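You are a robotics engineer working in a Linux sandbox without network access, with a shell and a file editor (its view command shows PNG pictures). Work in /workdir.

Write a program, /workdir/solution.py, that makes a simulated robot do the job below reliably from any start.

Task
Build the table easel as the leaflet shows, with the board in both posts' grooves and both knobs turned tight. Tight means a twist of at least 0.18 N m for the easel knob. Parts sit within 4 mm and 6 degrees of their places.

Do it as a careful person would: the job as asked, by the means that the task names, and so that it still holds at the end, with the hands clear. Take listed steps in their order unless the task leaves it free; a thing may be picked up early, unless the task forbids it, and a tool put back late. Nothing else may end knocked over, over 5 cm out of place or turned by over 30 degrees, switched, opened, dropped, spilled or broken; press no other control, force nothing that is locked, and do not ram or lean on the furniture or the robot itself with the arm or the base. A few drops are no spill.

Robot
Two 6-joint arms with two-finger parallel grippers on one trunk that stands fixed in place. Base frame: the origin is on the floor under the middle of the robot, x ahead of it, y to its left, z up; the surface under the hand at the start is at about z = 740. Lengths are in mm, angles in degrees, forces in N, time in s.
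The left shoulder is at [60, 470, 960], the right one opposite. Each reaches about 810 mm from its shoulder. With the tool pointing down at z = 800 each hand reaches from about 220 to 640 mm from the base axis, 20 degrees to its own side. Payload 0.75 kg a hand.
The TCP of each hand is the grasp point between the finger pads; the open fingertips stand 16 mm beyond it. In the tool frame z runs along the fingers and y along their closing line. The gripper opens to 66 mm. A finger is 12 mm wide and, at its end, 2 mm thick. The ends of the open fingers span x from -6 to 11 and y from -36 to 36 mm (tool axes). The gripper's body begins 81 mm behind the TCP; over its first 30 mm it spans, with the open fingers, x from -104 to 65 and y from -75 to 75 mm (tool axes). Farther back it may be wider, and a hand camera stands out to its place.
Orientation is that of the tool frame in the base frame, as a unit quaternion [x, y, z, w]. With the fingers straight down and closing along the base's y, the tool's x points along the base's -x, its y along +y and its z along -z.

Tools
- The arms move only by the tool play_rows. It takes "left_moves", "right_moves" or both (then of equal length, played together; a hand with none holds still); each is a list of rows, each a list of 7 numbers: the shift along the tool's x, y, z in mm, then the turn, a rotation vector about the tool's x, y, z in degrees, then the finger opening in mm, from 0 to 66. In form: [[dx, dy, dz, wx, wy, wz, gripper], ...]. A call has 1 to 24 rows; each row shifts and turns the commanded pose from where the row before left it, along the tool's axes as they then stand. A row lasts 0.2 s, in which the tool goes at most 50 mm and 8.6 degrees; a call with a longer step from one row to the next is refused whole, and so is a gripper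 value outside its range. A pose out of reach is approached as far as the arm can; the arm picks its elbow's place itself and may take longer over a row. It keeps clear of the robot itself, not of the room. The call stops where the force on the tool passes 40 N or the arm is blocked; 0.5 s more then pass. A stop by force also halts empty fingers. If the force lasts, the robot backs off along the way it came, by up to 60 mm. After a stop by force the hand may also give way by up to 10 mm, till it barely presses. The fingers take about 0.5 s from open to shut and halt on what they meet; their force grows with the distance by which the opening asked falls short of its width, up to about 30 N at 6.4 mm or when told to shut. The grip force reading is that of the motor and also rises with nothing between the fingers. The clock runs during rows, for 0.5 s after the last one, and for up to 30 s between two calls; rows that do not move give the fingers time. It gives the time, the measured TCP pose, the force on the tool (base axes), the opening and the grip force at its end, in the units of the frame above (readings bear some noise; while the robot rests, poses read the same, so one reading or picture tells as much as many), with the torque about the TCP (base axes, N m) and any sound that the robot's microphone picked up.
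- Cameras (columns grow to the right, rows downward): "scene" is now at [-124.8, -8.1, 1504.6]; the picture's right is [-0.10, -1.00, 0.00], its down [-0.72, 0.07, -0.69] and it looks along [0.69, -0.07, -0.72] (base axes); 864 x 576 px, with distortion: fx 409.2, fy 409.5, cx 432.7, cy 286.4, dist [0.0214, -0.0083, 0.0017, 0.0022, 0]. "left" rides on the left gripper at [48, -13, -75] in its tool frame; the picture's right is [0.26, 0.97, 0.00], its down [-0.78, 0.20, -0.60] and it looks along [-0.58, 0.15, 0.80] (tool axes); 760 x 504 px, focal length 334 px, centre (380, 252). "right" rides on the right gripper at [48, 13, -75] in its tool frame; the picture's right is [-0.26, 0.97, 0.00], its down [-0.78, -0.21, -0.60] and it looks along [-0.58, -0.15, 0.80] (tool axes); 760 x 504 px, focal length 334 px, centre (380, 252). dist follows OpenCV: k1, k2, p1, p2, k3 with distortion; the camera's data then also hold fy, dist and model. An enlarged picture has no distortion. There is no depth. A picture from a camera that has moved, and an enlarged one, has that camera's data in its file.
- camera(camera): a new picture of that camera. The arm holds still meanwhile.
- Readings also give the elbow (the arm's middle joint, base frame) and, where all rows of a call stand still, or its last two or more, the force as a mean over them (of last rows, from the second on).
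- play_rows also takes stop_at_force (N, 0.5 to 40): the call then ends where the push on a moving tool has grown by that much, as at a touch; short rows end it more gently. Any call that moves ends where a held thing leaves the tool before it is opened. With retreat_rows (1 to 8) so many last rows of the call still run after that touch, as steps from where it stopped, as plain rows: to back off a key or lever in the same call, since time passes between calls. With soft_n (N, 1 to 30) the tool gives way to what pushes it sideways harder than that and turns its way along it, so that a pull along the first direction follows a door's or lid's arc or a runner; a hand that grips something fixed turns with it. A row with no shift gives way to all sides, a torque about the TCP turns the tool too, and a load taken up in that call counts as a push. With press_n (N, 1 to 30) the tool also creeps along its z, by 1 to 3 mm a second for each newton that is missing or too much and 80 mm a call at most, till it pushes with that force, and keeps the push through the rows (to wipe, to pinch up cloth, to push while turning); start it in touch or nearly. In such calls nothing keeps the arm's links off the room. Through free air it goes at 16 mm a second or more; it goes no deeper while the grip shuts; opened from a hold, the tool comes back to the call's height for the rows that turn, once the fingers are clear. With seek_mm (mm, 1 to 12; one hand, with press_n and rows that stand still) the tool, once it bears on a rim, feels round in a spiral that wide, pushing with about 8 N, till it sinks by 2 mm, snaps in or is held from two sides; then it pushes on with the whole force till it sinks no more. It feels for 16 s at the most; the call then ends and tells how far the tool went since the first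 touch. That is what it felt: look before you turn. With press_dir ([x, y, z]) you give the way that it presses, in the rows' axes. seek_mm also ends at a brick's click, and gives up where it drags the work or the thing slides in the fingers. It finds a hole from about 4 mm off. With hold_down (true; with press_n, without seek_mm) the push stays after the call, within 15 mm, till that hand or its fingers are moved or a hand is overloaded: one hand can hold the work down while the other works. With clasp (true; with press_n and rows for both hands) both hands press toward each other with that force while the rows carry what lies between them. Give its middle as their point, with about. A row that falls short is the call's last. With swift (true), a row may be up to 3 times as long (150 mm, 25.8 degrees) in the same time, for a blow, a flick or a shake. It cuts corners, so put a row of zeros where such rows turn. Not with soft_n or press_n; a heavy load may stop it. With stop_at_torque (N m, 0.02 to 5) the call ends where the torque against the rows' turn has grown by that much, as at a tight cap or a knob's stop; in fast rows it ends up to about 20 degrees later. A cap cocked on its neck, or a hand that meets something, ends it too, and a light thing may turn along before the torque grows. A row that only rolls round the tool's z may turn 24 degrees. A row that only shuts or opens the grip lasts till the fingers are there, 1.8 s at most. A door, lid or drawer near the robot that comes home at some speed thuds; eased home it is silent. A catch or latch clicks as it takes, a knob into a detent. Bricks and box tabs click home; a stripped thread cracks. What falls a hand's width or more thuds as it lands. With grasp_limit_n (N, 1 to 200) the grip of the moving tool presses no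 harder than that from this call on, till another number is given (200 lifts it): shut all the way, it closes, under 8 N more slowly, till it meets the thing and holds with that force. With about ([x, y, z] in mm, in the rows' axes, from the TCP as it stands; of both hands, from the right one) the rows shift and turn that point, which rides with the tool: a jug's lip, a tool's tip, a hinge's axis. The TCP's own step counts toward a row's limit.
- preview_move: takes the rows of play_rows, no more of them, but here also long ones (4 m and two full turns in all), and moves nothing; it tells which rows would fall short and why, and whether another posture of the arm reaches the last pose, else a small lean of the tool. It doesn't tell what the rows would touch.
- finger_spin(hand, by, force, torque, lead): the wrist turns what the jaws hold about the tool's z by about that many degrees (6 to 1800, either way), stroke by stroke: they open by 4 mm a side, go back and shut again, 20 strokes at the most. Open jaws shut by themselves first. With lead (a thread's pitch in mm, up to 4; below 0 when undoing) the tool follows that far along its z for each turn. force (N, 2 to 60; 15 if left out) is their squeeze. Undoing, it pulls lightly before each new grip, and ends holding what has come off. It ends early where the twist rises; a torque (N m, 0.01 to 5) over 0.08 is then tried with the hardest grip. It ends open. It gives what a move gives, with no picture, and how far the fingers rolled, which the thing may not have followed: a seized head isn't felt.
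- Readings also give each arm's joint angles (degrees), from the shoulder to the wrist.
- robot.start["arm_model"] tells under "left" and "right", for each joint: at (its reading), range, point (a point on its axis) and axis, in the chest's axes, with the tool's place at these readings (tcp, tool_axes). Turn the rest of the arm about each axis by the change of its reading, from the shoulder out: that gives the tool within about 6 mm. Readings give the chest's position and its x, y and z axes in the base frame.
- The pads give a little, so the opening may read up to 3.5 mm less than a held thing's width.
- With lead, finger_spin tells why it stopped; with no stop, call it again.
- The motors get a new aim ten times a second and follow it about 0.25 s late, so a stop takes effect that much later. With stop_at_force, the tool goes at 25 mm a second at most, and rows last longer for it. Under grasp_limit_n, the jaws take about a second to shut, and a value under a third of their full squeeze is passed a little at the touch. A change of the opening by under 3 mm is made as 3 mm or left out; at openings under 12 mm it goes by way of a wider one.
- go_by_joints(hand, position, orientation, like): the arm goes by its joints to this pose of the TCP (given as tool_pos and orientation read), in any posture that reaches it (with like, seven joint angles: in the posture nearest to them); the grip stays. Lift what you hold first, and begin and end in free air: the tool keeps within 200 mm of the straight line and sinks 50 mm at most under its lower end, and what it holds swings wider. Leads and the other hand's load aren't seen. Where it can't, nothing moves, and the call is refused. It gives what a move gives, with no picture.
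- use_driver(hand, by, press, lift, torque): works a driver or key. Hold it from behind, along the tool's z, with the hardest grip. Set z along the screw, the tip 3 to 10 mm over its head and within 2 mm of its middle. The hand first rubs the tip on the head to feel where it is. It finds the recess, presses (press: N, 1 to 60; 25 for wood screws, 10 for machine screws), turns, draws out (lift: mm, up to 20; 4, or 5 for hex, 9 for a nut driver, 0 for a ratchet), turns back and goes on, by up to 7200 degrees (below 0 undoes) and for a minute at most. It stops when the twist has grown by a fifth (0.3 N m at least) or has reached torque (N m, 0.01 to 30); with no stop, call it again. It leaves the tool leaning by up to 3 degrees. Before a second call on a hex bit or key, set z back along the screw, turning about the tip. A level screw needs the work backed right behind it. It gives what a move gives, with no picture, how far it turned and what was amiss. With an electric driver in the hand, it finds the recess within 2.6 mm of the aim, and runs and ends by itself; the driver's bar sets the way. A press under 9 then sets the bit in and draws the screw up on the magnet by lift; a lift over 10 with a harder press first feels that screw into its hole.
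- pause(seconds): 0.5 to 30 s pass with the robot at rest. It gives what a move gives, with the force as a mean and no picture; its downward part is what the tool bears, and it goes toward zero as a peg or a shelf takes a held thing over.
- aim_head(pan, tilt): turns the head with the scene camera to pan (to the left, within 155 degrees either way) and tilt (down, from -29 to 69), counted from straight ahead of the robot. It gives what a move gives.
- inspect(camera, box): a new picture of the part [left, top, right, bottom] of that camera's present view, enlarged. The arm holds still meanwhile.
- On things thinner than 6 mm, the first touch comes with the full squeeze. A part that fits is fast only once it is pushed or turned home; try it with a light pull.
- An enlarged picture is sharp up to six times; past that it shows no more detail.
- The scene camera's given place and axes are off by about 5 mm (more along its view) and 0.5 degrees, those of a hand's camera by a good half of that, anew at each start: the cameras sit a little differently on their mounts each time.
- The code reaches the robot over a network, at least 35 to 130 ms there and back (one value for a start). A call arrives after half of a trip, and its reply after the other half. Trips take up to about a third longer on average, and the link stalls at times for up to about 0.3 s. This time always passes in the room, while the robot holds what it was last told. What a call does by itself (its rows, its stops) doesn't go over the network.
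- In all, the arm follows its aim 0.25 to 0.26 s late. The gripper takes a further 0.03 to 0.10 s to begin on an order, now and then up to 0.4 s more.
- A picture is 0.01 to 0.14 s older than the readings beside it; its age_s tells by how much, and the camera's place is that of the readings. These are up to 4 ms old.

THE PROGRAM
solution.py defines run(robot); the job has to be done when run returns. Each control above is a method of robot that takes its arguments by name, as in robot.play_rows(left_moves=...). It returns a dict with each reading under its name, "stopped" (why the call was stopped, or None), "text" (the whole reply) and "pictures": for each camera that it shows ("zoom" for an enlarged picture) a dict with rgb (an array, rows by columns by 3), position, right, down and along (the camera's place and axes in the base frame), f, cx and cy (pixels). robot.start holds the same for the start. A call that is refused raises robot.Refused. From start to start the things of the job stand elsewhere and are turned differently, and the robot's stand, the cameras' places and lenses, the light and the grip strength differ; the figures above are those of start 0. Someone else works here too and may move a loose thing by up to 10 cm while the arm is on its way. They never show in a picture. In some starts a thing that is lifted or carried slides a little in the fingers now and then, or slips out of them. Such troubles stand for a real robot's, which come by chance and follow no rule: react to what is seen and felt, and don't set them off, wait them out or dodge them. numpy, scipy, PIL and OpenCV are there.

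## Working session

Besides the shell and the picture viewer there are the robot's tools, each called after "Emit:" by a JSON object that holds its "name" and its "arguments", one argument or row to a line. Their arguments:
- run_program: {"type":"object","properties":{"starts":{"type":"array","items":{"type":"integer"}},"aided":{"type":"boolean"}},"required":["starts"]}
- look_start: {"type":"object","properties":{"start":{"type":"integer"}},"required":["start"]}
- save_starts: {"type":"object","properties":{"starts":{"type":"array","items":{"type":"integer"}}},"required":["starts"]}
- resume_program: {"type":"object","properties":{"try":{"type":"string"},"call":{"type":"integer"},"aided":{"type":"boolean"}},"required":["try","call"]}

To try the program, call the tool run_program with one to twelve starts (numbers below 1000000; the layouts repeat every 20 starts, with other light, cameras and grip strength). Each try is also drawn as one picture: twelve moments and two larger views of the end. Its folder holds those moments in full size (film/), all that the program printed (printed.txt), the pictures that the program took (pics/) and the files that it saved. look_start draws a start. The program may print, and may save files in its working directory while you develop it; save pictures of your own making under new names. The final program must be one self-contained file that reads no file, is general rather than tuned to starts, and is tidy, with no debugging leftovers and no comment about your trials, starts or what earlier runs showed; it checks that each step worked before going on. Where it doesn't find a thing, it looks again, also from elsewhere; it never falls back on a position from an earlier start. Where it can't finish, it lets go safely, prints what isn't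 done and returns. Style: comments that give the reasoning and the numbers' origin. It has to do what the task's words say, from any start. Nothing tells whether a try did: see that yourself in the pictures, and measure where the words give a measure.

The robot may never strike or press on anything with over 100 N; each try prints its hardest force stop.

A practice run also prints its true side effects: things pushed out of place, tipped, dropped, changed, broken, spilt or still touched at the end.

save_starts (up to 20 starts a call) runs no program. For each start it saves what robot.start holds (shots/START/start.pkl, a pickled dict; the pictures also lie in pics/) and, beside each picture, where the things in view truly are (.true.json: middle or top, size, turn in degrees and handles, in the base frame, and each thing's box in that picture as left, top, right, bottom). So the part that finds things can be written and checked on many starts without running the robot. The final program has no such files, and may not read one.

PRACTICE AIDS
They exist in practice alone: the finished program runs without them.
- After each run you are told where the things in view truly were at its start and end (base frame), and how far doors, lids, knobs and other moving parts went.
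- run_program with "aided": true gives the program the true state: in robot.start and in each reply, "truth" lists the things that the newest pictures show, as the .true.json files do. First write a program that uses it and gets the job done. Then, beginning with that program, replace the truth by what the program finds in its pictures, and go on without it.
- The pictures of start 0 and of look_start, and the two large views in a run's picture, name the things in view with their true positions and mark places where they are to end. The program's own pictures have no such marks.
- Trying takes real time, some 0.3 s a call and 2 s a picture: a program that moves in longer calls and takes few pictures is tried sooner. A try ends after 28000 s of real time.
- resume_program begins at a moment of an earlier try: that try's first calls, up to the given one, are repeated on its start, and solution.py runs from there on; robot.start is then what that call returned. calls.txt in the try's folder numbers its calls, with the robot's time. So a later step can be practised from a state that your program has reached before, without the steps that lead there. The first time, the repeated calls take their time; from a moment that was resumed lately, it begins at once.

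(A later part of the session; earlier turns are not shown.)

```bash
cd /workdir; wc src/*.py; cat src/10_geometry.py src/20_shapes.py
```

```text
    94    346   2646 src/10_geometry.py
   288   1729  13612 src/20_shapes.py
   316   2274  17573 src/30_vision.py
    64    378   2832 src/40_kinematics.py
   262   1769  14435 src/50_arm.py
   298   1754  14856 src/60_eyes.py
   423   3429  24967 src/70_plan.py
   362   2051  18319 src/80_skills.py
   217   1243  10754 src/90_job.py
  2324  14973 119994 total
import itertools
from collections import Counter, namedtuple

import cv2
import numpy as np
from scipy.linalg import block_diag
from scipy.spatial import ConvexHull
from scipy.spatial.transform import Rotation

# ---------------------------------------------------------------------------
# Geometry. Poses are 4 x 4 matrices, lengths mm, angles degrees.
# ---------------------------------------------------------------------------

X, Y, Z = np.eye(3)


def unit(v):
    v = np.asarray(v, float)
    return v / (np.linalg.norm(v, axis=-1, keepdims=True) + 1e-12)


def pose(rotation=None, position=(0, 0, 0)):
    t = np.eye(4)
    if rotation is not None:
        t[:3, :3] = rotation
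    t[:3, 3] = position
    return t


def shift(x=0.0, y=0.0, z=0.0):
    return pose(None, (x, y, z))


def turn(axis, angle, about=(0, 0, 0)):
    """The motion that turns by `angle` round `axis` through the point `about`."""
    r = cv2.Rodrigues(unit(axis) * np.radians(angle))[0]
    return pose(r, np.asarray(about, float) - r @ about)


def frame(z, x, position=(0, 0, 0)):
    """The pose with this z axis whose x axis lies nearest to `x`."""
    z = unit(z)
    x = unit(np.asarray(x, float) - z * np.dot(x, z))
    return pose(np.c_[x, np.cross(z, x), z], position)


def inverse(t):
    return pose(t[:3, :3].T, -t[:3, :3].T @ t[:3, 3])


def apply(t, points):
    return np.asarray(points, float) @ t[:3, :3].T + t[:3, 3]


def rotvec(t):
    return np.degrees(Rotation.from_matrix(t[:3, :3]).as_rotvec())


def twist(step, about=(0, 0, 0)):
    """The motion that turns by the rotation vector step[3:] round `about`, then shifts by step[:3]."""
    return shift(*step[:3]) @ turn(step[3:], np.linalg.norm(step[3:]), about)


def difference(a, b, point=(0, 0, 0)):
    """Shift of a body's `point` and turn, in the axes of the frame both poses are given in, from b to a."""
    return np.r_[apply(a, point) - apply(b, point), rotvec(a @ inverse(b))]


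def gap(a, b, point=(0, 0, 0)):
    """Distance and angle between two poses."""
    d = difference(a, b, point)
    return np.linalg.norm(d[:3]), np.linalg.norm(d[3:])


def blend(a, b, share, point=(0, 0, 0)):
    """The pose on the way from a to b along which the body's `point` goes straight."""
    return twist(difference(b, a, point) * share, apply(a, point)) @ a


def heading(v):
    return np.degrees(np.arctan2(v[1], v[0]))


def angle_between(a, b):
    return np.degrees(np.arccos(np.clip(unit(a) @ unit(b), -1, 1)))


def wrap(angle, period=360):
    return (angle + period / 2) % period - period / 2


def ramp(v, zero, one):
    return np.clip((v - zero) / (one - zero), 0, 1)


# ---------------------------------------------------------------------------
# Shapes. Outer sizes are the kit's; holes, grooves and chamfers were measured in
# enlarged pictures of the parts and of the gripper.
# ---------------------------------------------------------------------------

TABLE = 740.0                 # the surface under the hands
TRAY_FLOOR = TABLE + 4
BASE_TOP = TABLE + 30
POST_X, FORK_X, CUP_X = 100.0, 92.0, 82.0    # the base's holes, either side of its middle
FORK_Y, CUP_Y = 54.0, -53.0
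SOCKET_DEPTH, SLOT_DEPTH, RECESS_DEPTH = 22.0, 22.0, 20.0
POST_LENGTH, STUD_LENGTH = 179.5, 22.5
NOTCH_FLOOR = 50.0            # above the fork's foot
BOARD_WIDTH, BOARD_HEIGHT = 189.0, 156.0
RAIL_THICKNESS = 12.0
KNOB_HEIGHT, KNOB_GRIP = 21.0, 13.0      # the pads bear on the middle of its head
THREAD_LENGTH = 6.5           # a knob drops onto its stud till it is this far over the rail; M6, so 1 mm a turn
FINGER_TIP = 16.0             # beyond the TCP
PINCH = np.array([3.5, 0, 10])    # the middle of the pads' ends, in the tool's axes: that is where they bear


def rectangle(width, depth, radius=0.0, middle=(0, 0)):
    points = []
    for k, corner in enumerate(((1, 1), (-1, 1), (-1, -1), (1, -1))):
        for a in np.radians(90 * k + (np.linspace(0, 90, 5) if radius else np.zeros(1))):
            points.append(np.multiply(corner, (width / 2 - radius, depth / 2 - radius))
                          + radius * np.array([np.cos(a), np.sin(a)]))
    return np.array(points) + middle


def circle(radius, middle=(0, 0), count=36):
    a = np.arange(count) * 2 * np.pi / count
    return np.c_[np.cos(a), np.sin(a)] * np.reshape(radius, (-1, 1)) + middle


def extrude(outline, *heights):
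    return np.array([(x, y, z) for z in heights for x, y in outline], float)


def cuboid(xs, ys, zs):
    return np.array(list(itertools.product(xs, ys, zs)), float)


class Solid:
    """A convex piece of a body: it hides what lies behind it and is in the way of the hands."""

    def __init__(self, points):
        hull = ConvexHull(points)
        self.corners = np.asarray(points, float)[hull.vertices]
        self.planes = np.unique(np.round(hull.equations, 3), axis=0)
        self.middle = (self.corners.min(0) + self.corners.max(0)) / 2
        self.radius = np.linalg.norm(self.corners - self.middle, axis=1).max()

    def skin(self, spacing=9.0):
        """Points along the edges: two convex solids that meet have an edge of one inside the other."""
        on_face = np.abs(self.corners @ self.planes[:, :3].T + self.planes[:, 3]) < 0.2
        points = [self.corners]
        for i, j in zip(*np.nonzero(np.triu(on_face.astype(int) @ on_face.T >= 2, 1))):
            count = int(np.linalg.norm(self.corners[i] - self.corners[j]) / spacing)
            points.append(np.linspace(self.corners[i], self.corners[j], count + 2)[1:-1])
        points = np.vstack(points)
        return points[np.unique(np.round(points / (spacing / 2)), axis=0, return_index=True)[1]]

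    def distance(self, points):
        """Distance to the farthest face plane: exact in front of a face, too small near a corner."""
        return (points @ self.planes[:, :3].T + self.planes[:, 3]).max(-1)

    def hides(self, points, eye):
        start = points @ self.planes[:, :3].T + self.planes[:, 3] + 0.25
        rate = unit(eye - points) @ self.planes[:, :3].T
        reach = -start / np.where(np.abs(rate) < 1e-9, 1e-9, rate)
        enter = np.where(rate < 0, reach, 0).max(1)
        leave = np.where(rate >= 0, reach, np.inf).min(1)
        return np.minimum(leave, np.linalg.norm(eye - points, axis=1)) > np.maximum(enter, 0) + 0.1


class Shape:
    """Points along a body's edges, each with the two faces that meet there, and its solids."""
    SPACING = 2.0

    def __init__(self, colour):
        self.colour = colour
        self.solids = []
        self.samples = []
        self.bulk = []                # the corners of what has the body's own colour

    def edge(self, a, b, normals, chamfer=0.0, rim=False, colour=None):
        """`rim`: the edge of a hole, with the body's own colour on both sides."""
        length = np.linalg.norm(b - a)
        count = max(1, round(length / self.SPACING))
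        n1, n2 = unit(normals)
        inward1, inward2 = unit(n1 * (n1 @ n2) - n2), unit(n2 * (n1 @ n2) - n1)
        for share in (np.arange(count) + 0.5) / count:
            self.samples.append((a + (b - a) * share, unit(b - a), n1, n2, inward1, inward2, chamfer,
                                 rim, n1 @ n2 < 0.6, length / count, colour or self.colour))

    def outline(self, outline, z, up, chamfer=0.0, rim=False, place=np.eye(4), colour=None):
        for a, b in zip(outline, np.roll(outline, -1, 0)):
            out = unit([b[1] - a[1], a[0] - b[0], 0]) * (-1 if rim else 1)
            self.edge(apply(place, [*a, z]), apply(place, [*b, z]), np.array([up * Z, out]) @ place[:3, :3].T,
                      chamfer, rim, colour)

    def prism(self, outline, low, high, chamfers=(0, 0, 0), place=np.eye(4), pieces=None, ends=(1, 1), colour=None):
        """An anticlockwise outline drawn out along z; chamfers at its foot, sides and top."""
        for wanted, z, up, chamfer in zip(ends, (low, high), (-1, 1), chamfers[::2]):
            if wanted:
                self.outline(outline, z, up, chamfer, place=place, colour=colour)
        for before, point, after in zip(np.roll(outline, 1, 0), outline, np.roll(outline, -1, 0)):
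            u, v = point - before, after - point
            if u[0] * v[1] - u[1] * v[0] > 1e-6:
                normals = np.array([[u[1], -u[0], 0], [v[1], -v[0], 0]]) @ place[:3, :3].T
                self.edge(apply(place, [*point, low + chamfers[0]]), apply(place, [*point, high - chamfers[2]]),
                          normals, chamfers[1], colour=colour)
        for piece in pieces or [outline]:
            self.solids.append(Solid(apply(place, extrude(piece, low, high))))
            if colour is None:
                self.bulk += list(self.solids[-1].corners)
        return self

    def finish(self, creases=True):
        """`creases`: whether an edge shows where both its faces are in view."""
        if self.samples:
            (self.points, self.tangents, self.normal1, self.normal2, self.inward1, self.inward2, self.chamfers,
             self.rims, self.sharp, self.lengths, self.colours) = map(np.array, zip(*self.samples))
            self.sharp &= creases
        self.corners = np.vstack([s.corners for s in self.solids])
        self.bulk = np.array(self.bulk or self.corners)
        self.middle = (self.bulk.min(0) + self.bulk.max(0)) / 2
        self.radius = np.linalg.norm(self.corners - self.middle, axis=1).max()
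        self.skin = np.vstack([s.skin() for s in self.solids])
        return self


UPRIGHT = turn(X, 90)         # stands an outline drawn in x and y up in x and z


def base_shape():
    """Origin in the middle of the top; x along it, y toward the forks."""
    s = Shape("wood").prism(rectangle(250, 172, 10), -30, 0, (1, 0, 1))
    for side in (-1, 1):
        for hole in (rectangle(23, 23, 0, (side * POST_X, 0)), rectangle(13, 35, 0, (side * FORK_X, FORK_Y)),
                     circle(22.7, (side * CUP_X, CUP_Y))):
            s.outline(hole, 0, 1, 0.1, rim=True)
    return s.finish()


def fork_shape():
    """Origin under the foot; x across the prongs, z toward them."""
    half = np.array([(17, 0), (17, 63), (13, 68), (8, 68), (5.7, 62), (5.7, 52.5), (3, NOTCH_FLOOR)])
    prong = np.array([(5.7, 50), (17, 50), (17, 63), (13, 68), (8, 68), (5.7, 62)])
    pieces = [rectangle(34, 50, 0, (0, 25)), prong, prong * (-1, 1)]
    return Shape("blue").prism(np.r_[half, half[::-1] * (-1, 1)], -6, 6, (0.8, 0.8, 0.8), UPRIGHT, pieces).finish()


def post_shape():
    """Origin under the foot; z toward the stud, the groove on the +x face."""
    s = Shape("wood")
    cheek = rectangle(6, 8.5, 0, (8, 6.75))
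    s.prism(rectangle(22, 22), 0, POST_LENGTH, (0.5, 0.35, 0.2), pieces=[rectangle(16, 22, 0, (-3, 0)), cheek, cheek * (1, -1)])
    for side in (-1, 1):
        s.edge(np.array([11, 2.5 * side, 1.5]), np.array([11, 2.5 * side, POST_LENGTH]), [X, -side * Y], rim=True)
    s.prism(circle(2.9, count=16), POST_LENGTH, POST_LENGTH + STUD_LENGTH - 0.6, (0, 0, 1.0), ends=(0, 1), colour="any")
    return s.finish()


def board_shape():
    """Origin in the middle; x along the long edges, y through it."""
    return Shape("green").prism(rectangle(BOARD_WIDTH, BOARD_HEIGHT, 4), -2, 2, (0.9, 0, 0.9), UPRIGHT).finish(creases=False)


def rail_shape():
    """Origin in the middle; x along it, z along its holes."""
    s = Shape("wood").prism(rectangle(232, 24, 6.5), -6, 6, (0.8, 0, 0.8))
    for side, up in itertools.product((-1, 1), (-1, 1)):
        s.outline(circle(3.45, (side * POST_X, 0), 16), 6 * up, up, 0.6, rim=True)
    return s.finish()


def roll_shape():
    """Origin in the middle; z along the axle."""
    s = Shape("white").prism(circle(20.9), -80, 80, (0.5, 0, 0.5))
    s.prism(circle(5, count=20), 80, 105.6, (0, 0, 0.8), ends=(0, 1), colour="wood")
    s.prism(circle(5, count=20), -105.6, -80, (0.8, 0, 0), ends=(1, 0), colour="wood")
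    return s.finish()


def cup_shape():
    """Origin under the bottom; z toward the mouth."""
    s = Shape("yellow").prism(circle(21.8), 0, 54, (1.6, 0, 0.4))
    s.outline(circle(19.8), 54, 1, 0.2, rim=True)
    return s.finish(creases=False)


def knob_shape():
    """Origin under the hub; z toward the head, a lobe on x."""
    s = Shape("red").prism(circle(15.75 + np.cos(np.arange(48) * np.pi / 4), count=48), 7, KNOB_HEIGHT, (0.3, 0, 0.7))
    return s.prism(circle(10, count=24), 0, 7, (0.5, 0, 0), ends=(1, 0)).finish(creases=False)


def tray_shape():
    """Origin under the middle; x along the longer sides."""
    rims = [rectangle(330, 6, 0, (0, s * 137)) for s in (-1, 1)] + [rectangle(6, 280, 0, (s * 162, 0)) for s in (-1, 1)]
    s = Shape("tray").prism(rectangle(330, 280, 14), 0, 16, (3.5, 0, 6), pieces=rims)
    s.solids.append(Solid(extrude(rectangle(330, 280), 0, TRAY_FLOOR - TABLE)))
    return s.finish(creases=False)


def block_shape(*pieces):
    """A body that is only in the way and isn't looked for."""
    s = Shape(None)
    s.solids = [Solid(p) for p in pieces]
    return s.finish()


def finger_shape(side):
    """In the tool's axes, from the inner face at the tip. The faces part toward the root."""
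    def section(xs, ys, z):
        return np.array([(xs[0], ys[0], z), (xs[0], ys[1], z), (xs[1], ys[1], z), (xs[1], ys[0], z)]) * (1, side, 1)

    tip, neck = section((-1.5, 8.5), (0, 1.8), FINGER_TIP), section((-11.7, 14.7), (2.7, 14.5), -14)
    knee, root = section((-30, 28), (8, 28), -45), section((-22, 22), (8, 28), -79)
    s = Shape("black")
    normals = [unit(np.cross(tip[(k + 1) % 4] - tip[k], neck[k] - tip[k])) for k in range(4)]
    normals = [n * np.sign(n @ (tip[k] - np.r_[tip, neck].mean(0))) for k, n in enumerate(normals)]
    for k in range(4):
        s.edge(tip[k], tip[(k + 1) % 4], [normals[k], Z])
        s.edge(tip[k], neck[k], [normals[k], normals[k - 1]])
    s.solids = [Solid(np.r_[tip, neck]), Solid(np.r_[neck, knee, root])]
    return s.finish(creases=False)


def palm_shape(side):
    """The fingers' slide, their motor, a bracket, the camera and the wrist, in the tool's axes."""
    return block_shape(cuboid((-38, 33), (-75, 75), (-104, -79)), cuboid((-38, 15), (-22, 22), (-140, -104)),
                       cuboid((-114, -37), (-24, 24), (-144, -102)),
                       cuboid((41, 66), (-13 * side - 14, -13 * side + 14), (-98, -76)),
                       cuboid((-30, 30), (-30, 30), (-215, -140)))


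UPPER_ARM_SHAPE = block_shape(cuboid((-35, 35), (-45, 45), (0, 270)), cuboid((-30, 95), (-55, 55), (260, 340)))
FOREARM_SHAPE = block_shape(cuboid((0, 190), (-22, 22), (-22, 22)), cuboid((190, 320), (-38, 38), (-26, 26)))
SHAPES = dict(base=base_shape(), fork=fork_shape(), post=post_shape(), board=board_shape(), rail=rail_shape(),
              roll=roll_shape(), cup=cup_shape(), knob=knob_shape(), tray=tray_shape())


class Body:
    """A shape at a pose, given in its parent's frame (the room's if it has none).

    `doubt` is the covariance of that pose at the next look: of the shift of the `pivot` and of the
    turn, along the parent's axes. After a look it goes back to `play`."""

    def __init__(self, name, shape=None, local=None, parent=None):
        self.name, self.shape, self.parent = name, shape, parent
        self.local = np.eye(4) if local is None else local
        self.guesses = []             # other poses that it may have taken
        self.allow(0, 0)

    @property
    def pose(self):
        return self.local if self.parent is None else self.parent.pose @ self.local

    @pose.setter
    def pose(self, value):
        self.local = value if self.parent is None else inverse(self.parent.pose) @ value

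    def attach(self, parent):
        where = self.pose
        self.parent = parent
        self.pose = where

    def lineage(self):
        return [self] + (self.parent.lineage() if self.parent else [])

    def allow(self, shifts, turns, pivot=(0, 0, 0)):
        self.play = self.doubt = variances(shifts, turns)
        self.pivot = np.asarray(pivot, float)

    def loosen(self, shifts, turns):
        self.doubt = self.play + variances(shifts, turns)


def placed(bodies):
    return [(body.shape, body.pose) for body in bodies]


def variances(shifts, turns):
    return np.diag(np.r_[np.broadcast_to(shifts, 3), np.broadcast_to(turns, 3)] ** 2 + 1e-6)
```

```bash
cd /workdir; cat src/30_vision.py
```

```text
# ---------------------------------------------------------------------------
# Vision: the shapes' edges are fitted to the edges in one or more pictures.
# ---------------------------------------------------------------------------

def likeness(colour, rgb):
    """How much pixels look like a material, 0 to 1. Ratios of the channels are used, since they
    outlast shade and exposure; the bounds lie midway between the kit's colours."""
    log = np.log(rgb + 8.0)
    r, b, level = log[..., 0] - log[..., 1], log[..., 2] - log[..., 1], rgb.max(-1)
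    if colour == "wood":
        return ramp(r - b, 0.16, 0.3) * ramp(r, 0.0, 0.07) * ramp(r, 0.6, 0.45) * ramp(b, -0.95, -0.75) * ramp(b, -0.05, -0.12)
    if colour == "blue":
        return ramp(b, 0.22, 0.36) * ramp(r, 0.15, 0.05) * ramp(b + r, -0.02, 0.08)
    if colour == "green":
        return ramp(r, -0.1, -0.2) * ramp(b, -0.03, -0.12)
    if colour == "yellow":
        return ramp(b, -0.6, -0.8) * ramp(r, 0.7, 0.5) * ramp(r + 0.42 * b, 0.0, -0.1)
    if colour == "red":
        return ramp(r, 0.25, 0.4) * ramp(r + 1.2 * b, 0.05, 0.2)
    if colour == "white":
        return ramp(np.abs(r - b), 0.2, 0.1) * ramp(np.abs(r + b), 0.3, 0.2) * ramp(level, 50, 75)
    if colour == "tray":
        return ramp(b - r, 0.08, 0.15) * ramp(b, 0.36, 0.25) * ramp(b, -0.06, 0.0) * ramp(level, 45, 70)
    if colour == "black":
        return ramp(level, 85, 60) * ramp(np.abs(r - b), 0.45, 0.3) * ramp(np.abs(r + b), 0.45, 0.3)
    return np.ones(r.shape)


def white_balance(rgb):
    """Gains that make the commonest pale colour, which is the table's, grey."""
    pixels = np.asarray(rgb, float)[::3, ::3].reshape(-1, 3)
    log = np.log(pixels[(pixels.max(1) > 90) & (pixels.max(1) < 245)] + 1)
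    tints, tint = log - log.mean(1, keepdims=True), np.zeros(3)
    for width in (0.15, 0.1, 0.06, 0.04, 0.04, 0.04):
        near = np.exp(-0.5 * ((tints - tint) ** 2).sum(1) / width ** 2)
        tint = near @ tints / (near.sum() + 1e-9)
    return np.exp(-tint)


class View:
    """A picture, and the body that carries the camera at `offset`."""

    def __init__(self, picture, carrier, offset=np.eye(4), balance=(1, 1, 1)):
        self.carrier, self.offset = carrier, offset
        self.rgb = cv2.GaussianBlur(np.asarray(picture["rgb"], np.float32), (0, 0), 0.7) * np.float32(balance)
        self.size = np.array(self.rgb.shape[1::-1])
        self.focal = np.array([picture["f"], picture.get("fy", picture["f"])], float)
        self.centre = np.array([picture["cx"], picture["cy"]], float) - 0.5    # pixels count from their corners
        self.dist = np.r_[np.ravel(picture.get("dist", [])), np.zeros(5)][:5]

    @property
    def pose(self):
        return self.carrier.pose @ self.offset

    def project(self, points):
        """Pixels and depths of points in the room."""
        q = apply(inverse(self.pose), points)
        depth = q[..., 2]
        x, y = (np.clip(q[..., k] / np.maximum(depth, 1.0), -1.8, 1.8) for k in (0, 1))
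        k1, k2, p1, p2, k3 = self.dist
        rr = x * x + y * y
        radial = 1 + rr * (k1 + rr * (k2 + rr * k3))
        bent = np.stack([x * radial + 2 * p1 * x * y + p2 * (rr + 2 * x * x),
                         y * radial + p1 * (rr + 2 * y * y) + 2 * p2 * x * y], -1)
        return bent * self.focal + self.centre, depth

    def shows(self, points, margin=3):
        pixels, depth = self.project(points)
        return (depth > 15) & np.all((pixels > margin) & (pixels < self.size - 1 - margin), -1)

    def may_show(self, body):
        pixels, depth = self.project(apply(body.pose, body.shape.middle))
        reach = 1.5 * self.focal[0] * (body.shape.radius + 15) / max(depth, 1)
        return depth > -body.shape.radius and (depth < body.shape.radius or np.all((pixels > -reach) & (pixels < self.size + reach)))

    def on_plane(self, pixels, height):
        """Where the rays through these pixels meet a level plane."""
        flat = cv2.undistortPoints(((np.reshape(pixels, (-1, 1, 2)) - self.centre) / self.focal), np.eye(3), self.dist)
        rays = np.c_[flat[:, 0], np.ones(len(flat))] @ self.pose[:3, :3].T
        eye = self.pose[:3, 3]
        return eye + rays * ((height - eye[2]) / np.minimum(rays[:, 2], -1e-3))[:, None]

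    def sample(self, pixels):
        flat = np.asarray(pixels, np.float32).reshape(len(pixels), -1, 2)
        return cv2.remap(self.rgb, flat, None, cv2.INTER_LINEAR, borderMode=cv2.BORDER_REPLICATE).reshape(*pixels.shape[:-1], 3)


def stated_pose(picture):
    axes = np.array([picture["right"], picture["down"], picture["along"]], float).T
    return pose(Rotation.from_matrix(axes).as_matrix(), picture["position"])


def hidden(points, eye, screens):
    """Which points of the room are covered by one of a list of (shape, pose)."""
    covered = np.zeros(len(points), bool)
    rays = unit(points - eye)
    for shape, where in screens:
        back = inverse(where)
        local_eye, local_points, local_rays = apply(back, eye), apply(back, points), rays @ back[:3, :3].T
        for solid in shape.solids:
            to_middle = solid.middle - local_eye
            near = ~covered & (to_middle @ to_middle - (local_rays @ to_middle) ** 2 < solid.radius ** 2)
            if near.any() and solid.distance(local_eye) > 0:
                covered[near] = solid.hides(local_points[near], local_eye)
    return covered


class Trace:
    """The edges of one body that one view should show, and the edges found near them."""
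    KEPT = 4      # rival edges kept for each point

    def __init__(self, view, body, others):
        self.view, self.body = view, body
        s, where = body.shape, body.pose
        eye = view.pose[:3, 3]
        sight = unit(apply(inverse(where), eye) - s.points)
        facing1, facing2 = (sight * s.normal1).sum(1), (sight * s.normal2).sum(1)
        contour = (facing1 > 0) != (facing2 > 0)
        crease = (facing1 > 0.15) & (facing2 > 0.15) & s.sharp
        # A face seen almost edge-on merges with the contour beside it, so it gives no crease.
        use = np.flatnonzero((contour | crease) & (np.abs((sight * s.tangents).sum(1)) < 0.95))
        across = unit(np.cross(sight[use], s.tangents[use]))
        across *= np.where((across * (s.normal1 + s.normal2)[use]).sum(1) < 0, -1, 1)[:, None]
        # Of a chamfer's two edges the contour is the outer one; a crease is taken midway between them.
        first = ((s.inward1 - s.inward2)[use] * across).sum(1) > 0
        share = np.where(contour[use], first, 0.5)[:, None]
        points = s.points[use] + s.chamfers[use, None] * (share * s.inward1[use] + (1 - share) * s.inward2[use])
        seen = view.shows(apply(where, points), 5)
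        seen[seen] = ~hidden(apply(where, (s.points[use] + 0.3 * across)[seen]), eye, placed(others))
        use, self.points, across = use[seen], points[seen], across[seen]
        self.contour, self.rim, self.colours = contour[use], s.rims[use], s.colours[use]
        self.pixels, depth = view.project(apply(where, self.points))
        self.scale = view.focal[0] / depth
        along = view.project(apply(where, self.points + 0.5 * s.tangents[use]))[0] - self.pixels
        outward = view.project(apply(where, self.points + 0.5 * across))[0] - self.pixels
        self.along = unit(along)
        self.normal = self.along[:, ::-1] * (1, -1)
        self.normal *= np.where((self.normal * outward).sum(1) < 0, -1, 1)[:, None]
        self.lengths = s.lengths[use] * np.minimum(1, 2 * np.linalg.norm(along, axis=1) / self.scale)

    def __len__(self):
        return len(self.points)

    def search(self, reach):
        """Keeps the strongest edges within `reach` pixels; those with the body's colour on the inside count most."""
        steps = np.arange(-int(reach) - 4, int(reach) + 5)
        line = self.pixels[:, None] + self.normal[:, None] * steps[:, None]
        strip = sum(self.view.sample(line + self.along[:, None] * k) for k in (-2, 0, 2)) / 3
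        slope = np.linalg.norm(strip[:, 2:] - strip[:, :-2], axis=-1)
        inner, outer = strip[:, 1:-7], strip[:, 7:-1]
        inside, outside = np.zeros(inner.shape[:2]), np.zeros(inner.shape[:2])
        for colour in set(self.colours):
            rows = self.colours == colour
            inside[rows], outside[rows] = likeness(colour, inner[rows]), likeness(colour, outer[rows])
        before, here, after = slope[:, 2:-4], slope[:, 3:-3], slope[:, 4:-2]
        contrast = np.linalg.norm(outer - inner, axis=-1) / (np.linalg.norm(outer + inner, axis=-1) / 2 + 40)
        own_beyond = (self.rim | ~self.contour)[:, None]
        strength = inside * np.where(own_beyond, 0.7 * outside, 1 - 0.55 * outside)
        if self.body.shape.colour != "black":
            strength *= 1 - 0.6 * likeness("black", outer) * ~own_beyond    # may be a finger's edge instead
            strength = np.maximum(strength, 0.16)       # glare and deep shade take the colour away
        strength *= ramp(contrast, 0.035, 0.2)
        strength *= (here >= before) & (here > after) & (here > 2.5) * (here > 0.15 * np.linalg.norm(outer - inner, axis=-1))
        best = np.argsort(-strength, axis=1)[:, :self.KEPT]
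        fine = np.clip((before - after) / (2 * np.minimum(before - 2 * here + after, -1e-3)), -0.5, 0.5)
        self.offsets = np.take_along_axis(steps[4:-4] + fine, best, 1)
        self.strengths = np.take_along_axis(strength, best, 1)

    def misses(self):
        """Pixels from each predicted edge to its rivals, at the bodies' present poses."""
        now = self.view.project(apply(self.body.pose, self.points))[0]
        return self.offsets - ((now - self.pixels) * self.normal).sum(1)[:, None]

    def hits(self):
        return ((np.abs(self.misses()) < 2.2 * self.noise()[:, None]) & (self.strengths > 0.1)).any(1)

    def jacobian(self, free):
        """Pixels that each edge point moves outward for each mm or degree that a free body moves."""
        points = apply(self.body.pose, self.points)
        camera = self.view.pose
        q = apply(inverse(camera), points)
        pull = np.c_[self.normal, -(self.normal * q[:, :2]).sum(1) / q[:, 2]] * (self.view.focal[0] / q[:, 2:])
        pull = pull @ camera[:3, :3].T
        result = np.zeros((len(points), len(free), 6))
        for k, body in enumerate(free):
            sign = (body in self.body.lineage()) - (body in self.view.carrier.lineage())
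            if sign:
                axes = body.parent.pose[:3, :3] if body.parent else np.eye(3)
                lever = points - apply(body.pose, body.pivot)
                result[:, k] = sign * np.c_[pull @ axes, np.radians(np.cross(lever, pull) @ axes)]
        return result.reshape(len(points), -1)

    def noise(self):
        """Pixels by which a true edge may miss: 0.5 px of the picture and 0.2 mm of the shape."""
        return np.hypot(0.5, 0.2 * self.scale)


class Fit:
    """Moves the free bodies, within their doubt, till the subjects' edges lie on those in the views.

    Each edge point is drawn to all its rivals by their strength and nearness; the nearness that
    counts shrinks from the whole doubt to the picture's noise, so wrong edges drop out."""
    CORRELATED = 10.0     # mm of an edge whose errors go together and count as one measurement

    def __init__(self, views, subjects, free, others=()):
        self.free, self.starts = free, [body.local for body in free]
        others = list(dict.fromkeys([*subjects, *others]))
        self.prior = self.covariance = block_diag(*[body.doubt for body in free])
        pairs = [(v, b) for v in views for b in subjects if v.may_show(b)]
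        spread, last = 1.0, False
        while not last:
            self.traces = [t for t in (Trace(v, b, others) for v, b in pairs) if len(t) > 3]
            jacobians = [t.jacobian(free) for t in self.traces]
            loose = [spread * np.sqrt((j @ self.prior * j).sum(1)) for j in jacobians]
            widths = [np.hypot(each, 1.3 * t.noise()) for t, each in zip(self.traces, loose)]
            for t, width in zip(self.traces, widths):
                t.search(np.clip(2.5 * width.max(), 4, 90))
            for shrink in (1, 0.8, 0.65, 0.5):
                self.step(jacobians, [width * shrink for width in widths])
            last = all(np.median(each / t.noise()) < 1.2 for t, each in zip(self.traces, loose))
            spread *= 0.55

    def step(self, jacobians, widths):
        normal = np.linalg.inv(self.prior)
        pull = -normal @ np.concatenate([self.moved(body) for body in self.free])
        for t, jacobian, width in zip(self.traces, jacobians, widths):
            width = np.maximum(width, 1.3 * t.noise())
            misses = t.misses()
            belief = t.strengths * np.exp(-0.5 * (misses / width[:, None]) ** 2)
            total = belief.sum(1)
            weight = total / (total + 0.15) * t.lengths / self.CORRELATED / np.maximum(t.noise(), 0.4 * width) ** 2
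            normal += jacobian.T @ (jacobian * weight[:, None])
            pull += jacobian.T @ (weight * (belief * misses).sum(1) / (total + 1e-9))
        self.covariance = np.linalg.inv(normal)
        for body, step in zip(self.free, (self.covariance @ pull).reshape(-1, 6)):
            body.local = twist(step, apply(body.local, body.pivot)) @ body.local

    def moved(self, body):
        return difference(body.local, self.starts[self.free.index(body)], body.pivot)

    def undo(self):
        for body, start in zip(self.free, self.starts):
            body.local = start

    def lengths(self, bodies):
        """Millimetres of the bodies' edges that the pictures bear out, and that they should."""
        traces = [t for t in self.traces if t.body in bodies]
        return sum(t.lengths[t.hits()].sum() for t in traces), sum(t.lengths.sum() for t in traces)

    def score(self, body):
        """Edges found less edges missed, to choose between poses."""
        found, expected = self.lengths([body])
        return found - 1.5 * (expected - found)

    def firmness(self, body):
        """The share of the body's edges that is borne out, in the direction where it is least: a post that
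        has slid along itself still fits with its long edges, but not with its ends. A few mm of edge say little,
        and so does a missing crease, which shows only where the light falls differently on its two faces."""
        found, expected = 5 * np.eye(3), 5 * np.eye(3)
        for t in (t for t in self.traces if t.body is body):
            across = t.normal @ t.view.pose[:3, :2].T
            expected += across.T @ (across * (t.lengths * np.maximum(t.contour, 0.3 + 0.7 * t.hits()))[:, None])
            found += across.T @ (across * (t.lengths * t.hits())[:, None])
        return np.linalg.eigvals(np.linalg.solve(expected, found)).real.min()

    def doubt(self, body):
        """The covariance that is left in a free body's pose."""
        k = 6 * self.free.index(body)
        return self.covariance[k:k + 6, k:k + 6]


def silhouette(shape, where, eye, height):
    """A shape's convex outline as seen from `eye`, cast on a level plane."""
    rays = apply(where, shape.bulk) - eye
    cast = eye[:2] + rays[:, :2] * ((height - eye[2]) / rays[:, 2:])
    return cv2.convexHull(cast.astype(np.float32))[:, 0]


def sightings(view, shape, rest, floor, period, area, known=()):
    """Places (score, x, y, turn) where a shape, resting in the pose `rest`, fills a patch of its colour.

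    The picture is laid flat at the height of the shape's middle, 2 mm to a cell, and the silhouette is
    slid over each patch in all turns. Its inside should be of that colour and a band round it not."""
    cell = 2.0
    corners = apply(rest, shape.corners)
    height = floor + corners[:, 2].max() / 2
    low = np.array(area[0], float)
    xs, ys = np.meshgrid(*[np.arange(a, b, cell) for a, b in zip(*area)])
    grid = np.stack([xs, ys, np.full_like(xs, height)], -1)
    mask = np.float32(likeness(shape.colour, view.sample(view.project(grid)[0])) * view.shows(grid, 1))
    eye = view.pose[:3, 3]
    for body in known:
        if body.shape.colour == shape.colour:
            cv2.fillConvexPoly(mask, np.int32((silhouette(body.shape, body.pose, eye, height) - low) / cell + 0.5), 0.0)
    reach = int(shape.radius * 1.3 / cell) + 8
    count, _, boxes, _ = cv2.connectedComponentsWithStats(np.uint8(mask > 0.6))
    padded = np.pad(mask, reach)
    found = []
    for left, top, width, depth, size in boxes[1:count]:
        middle = low + cell * np.array([left + width / 2, top + depth / 2])
        patch = padded[top:top + depth + 2 * reach, left:left + width + 2 * reach]
        for angle in np.arange(0, period, min(period, max(4, 400 / shape.radius))):
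            outline = silhouette(shape, shift(*middle, floor) @ turn(Z, angle) @ rest, eye, height) - middle
            inside = cv2.fillConvexPoly(np.zeros((2 * reach + 1,) * 2, np.float32), np.int32(outline / cell + reach + 0.5), 1.0)
            if size < 0.3 * inside.sum():
                break
            band = cv2.dilate(inside, np.ones((9, 9))) - inside
            scores = cv2.matchTemplate(patch, inside / inside.sum() - 0.7 * band / band.sum(), cv2.TM_CCORR)
            _, score, _, (column, row) = cv2.minMaxLoc(scores)
            found.append((score, *(low + cell * np.array([left + column, top + row])), angle))
    best = []
    for sighting in sorted(found, reverse=True):
        if sighting[0] > 0.4 and all(np.hypot(*np.subtract(sighting, other)[1:3]) > 20 for other in best):
            best.append(sighting)
    return best
```

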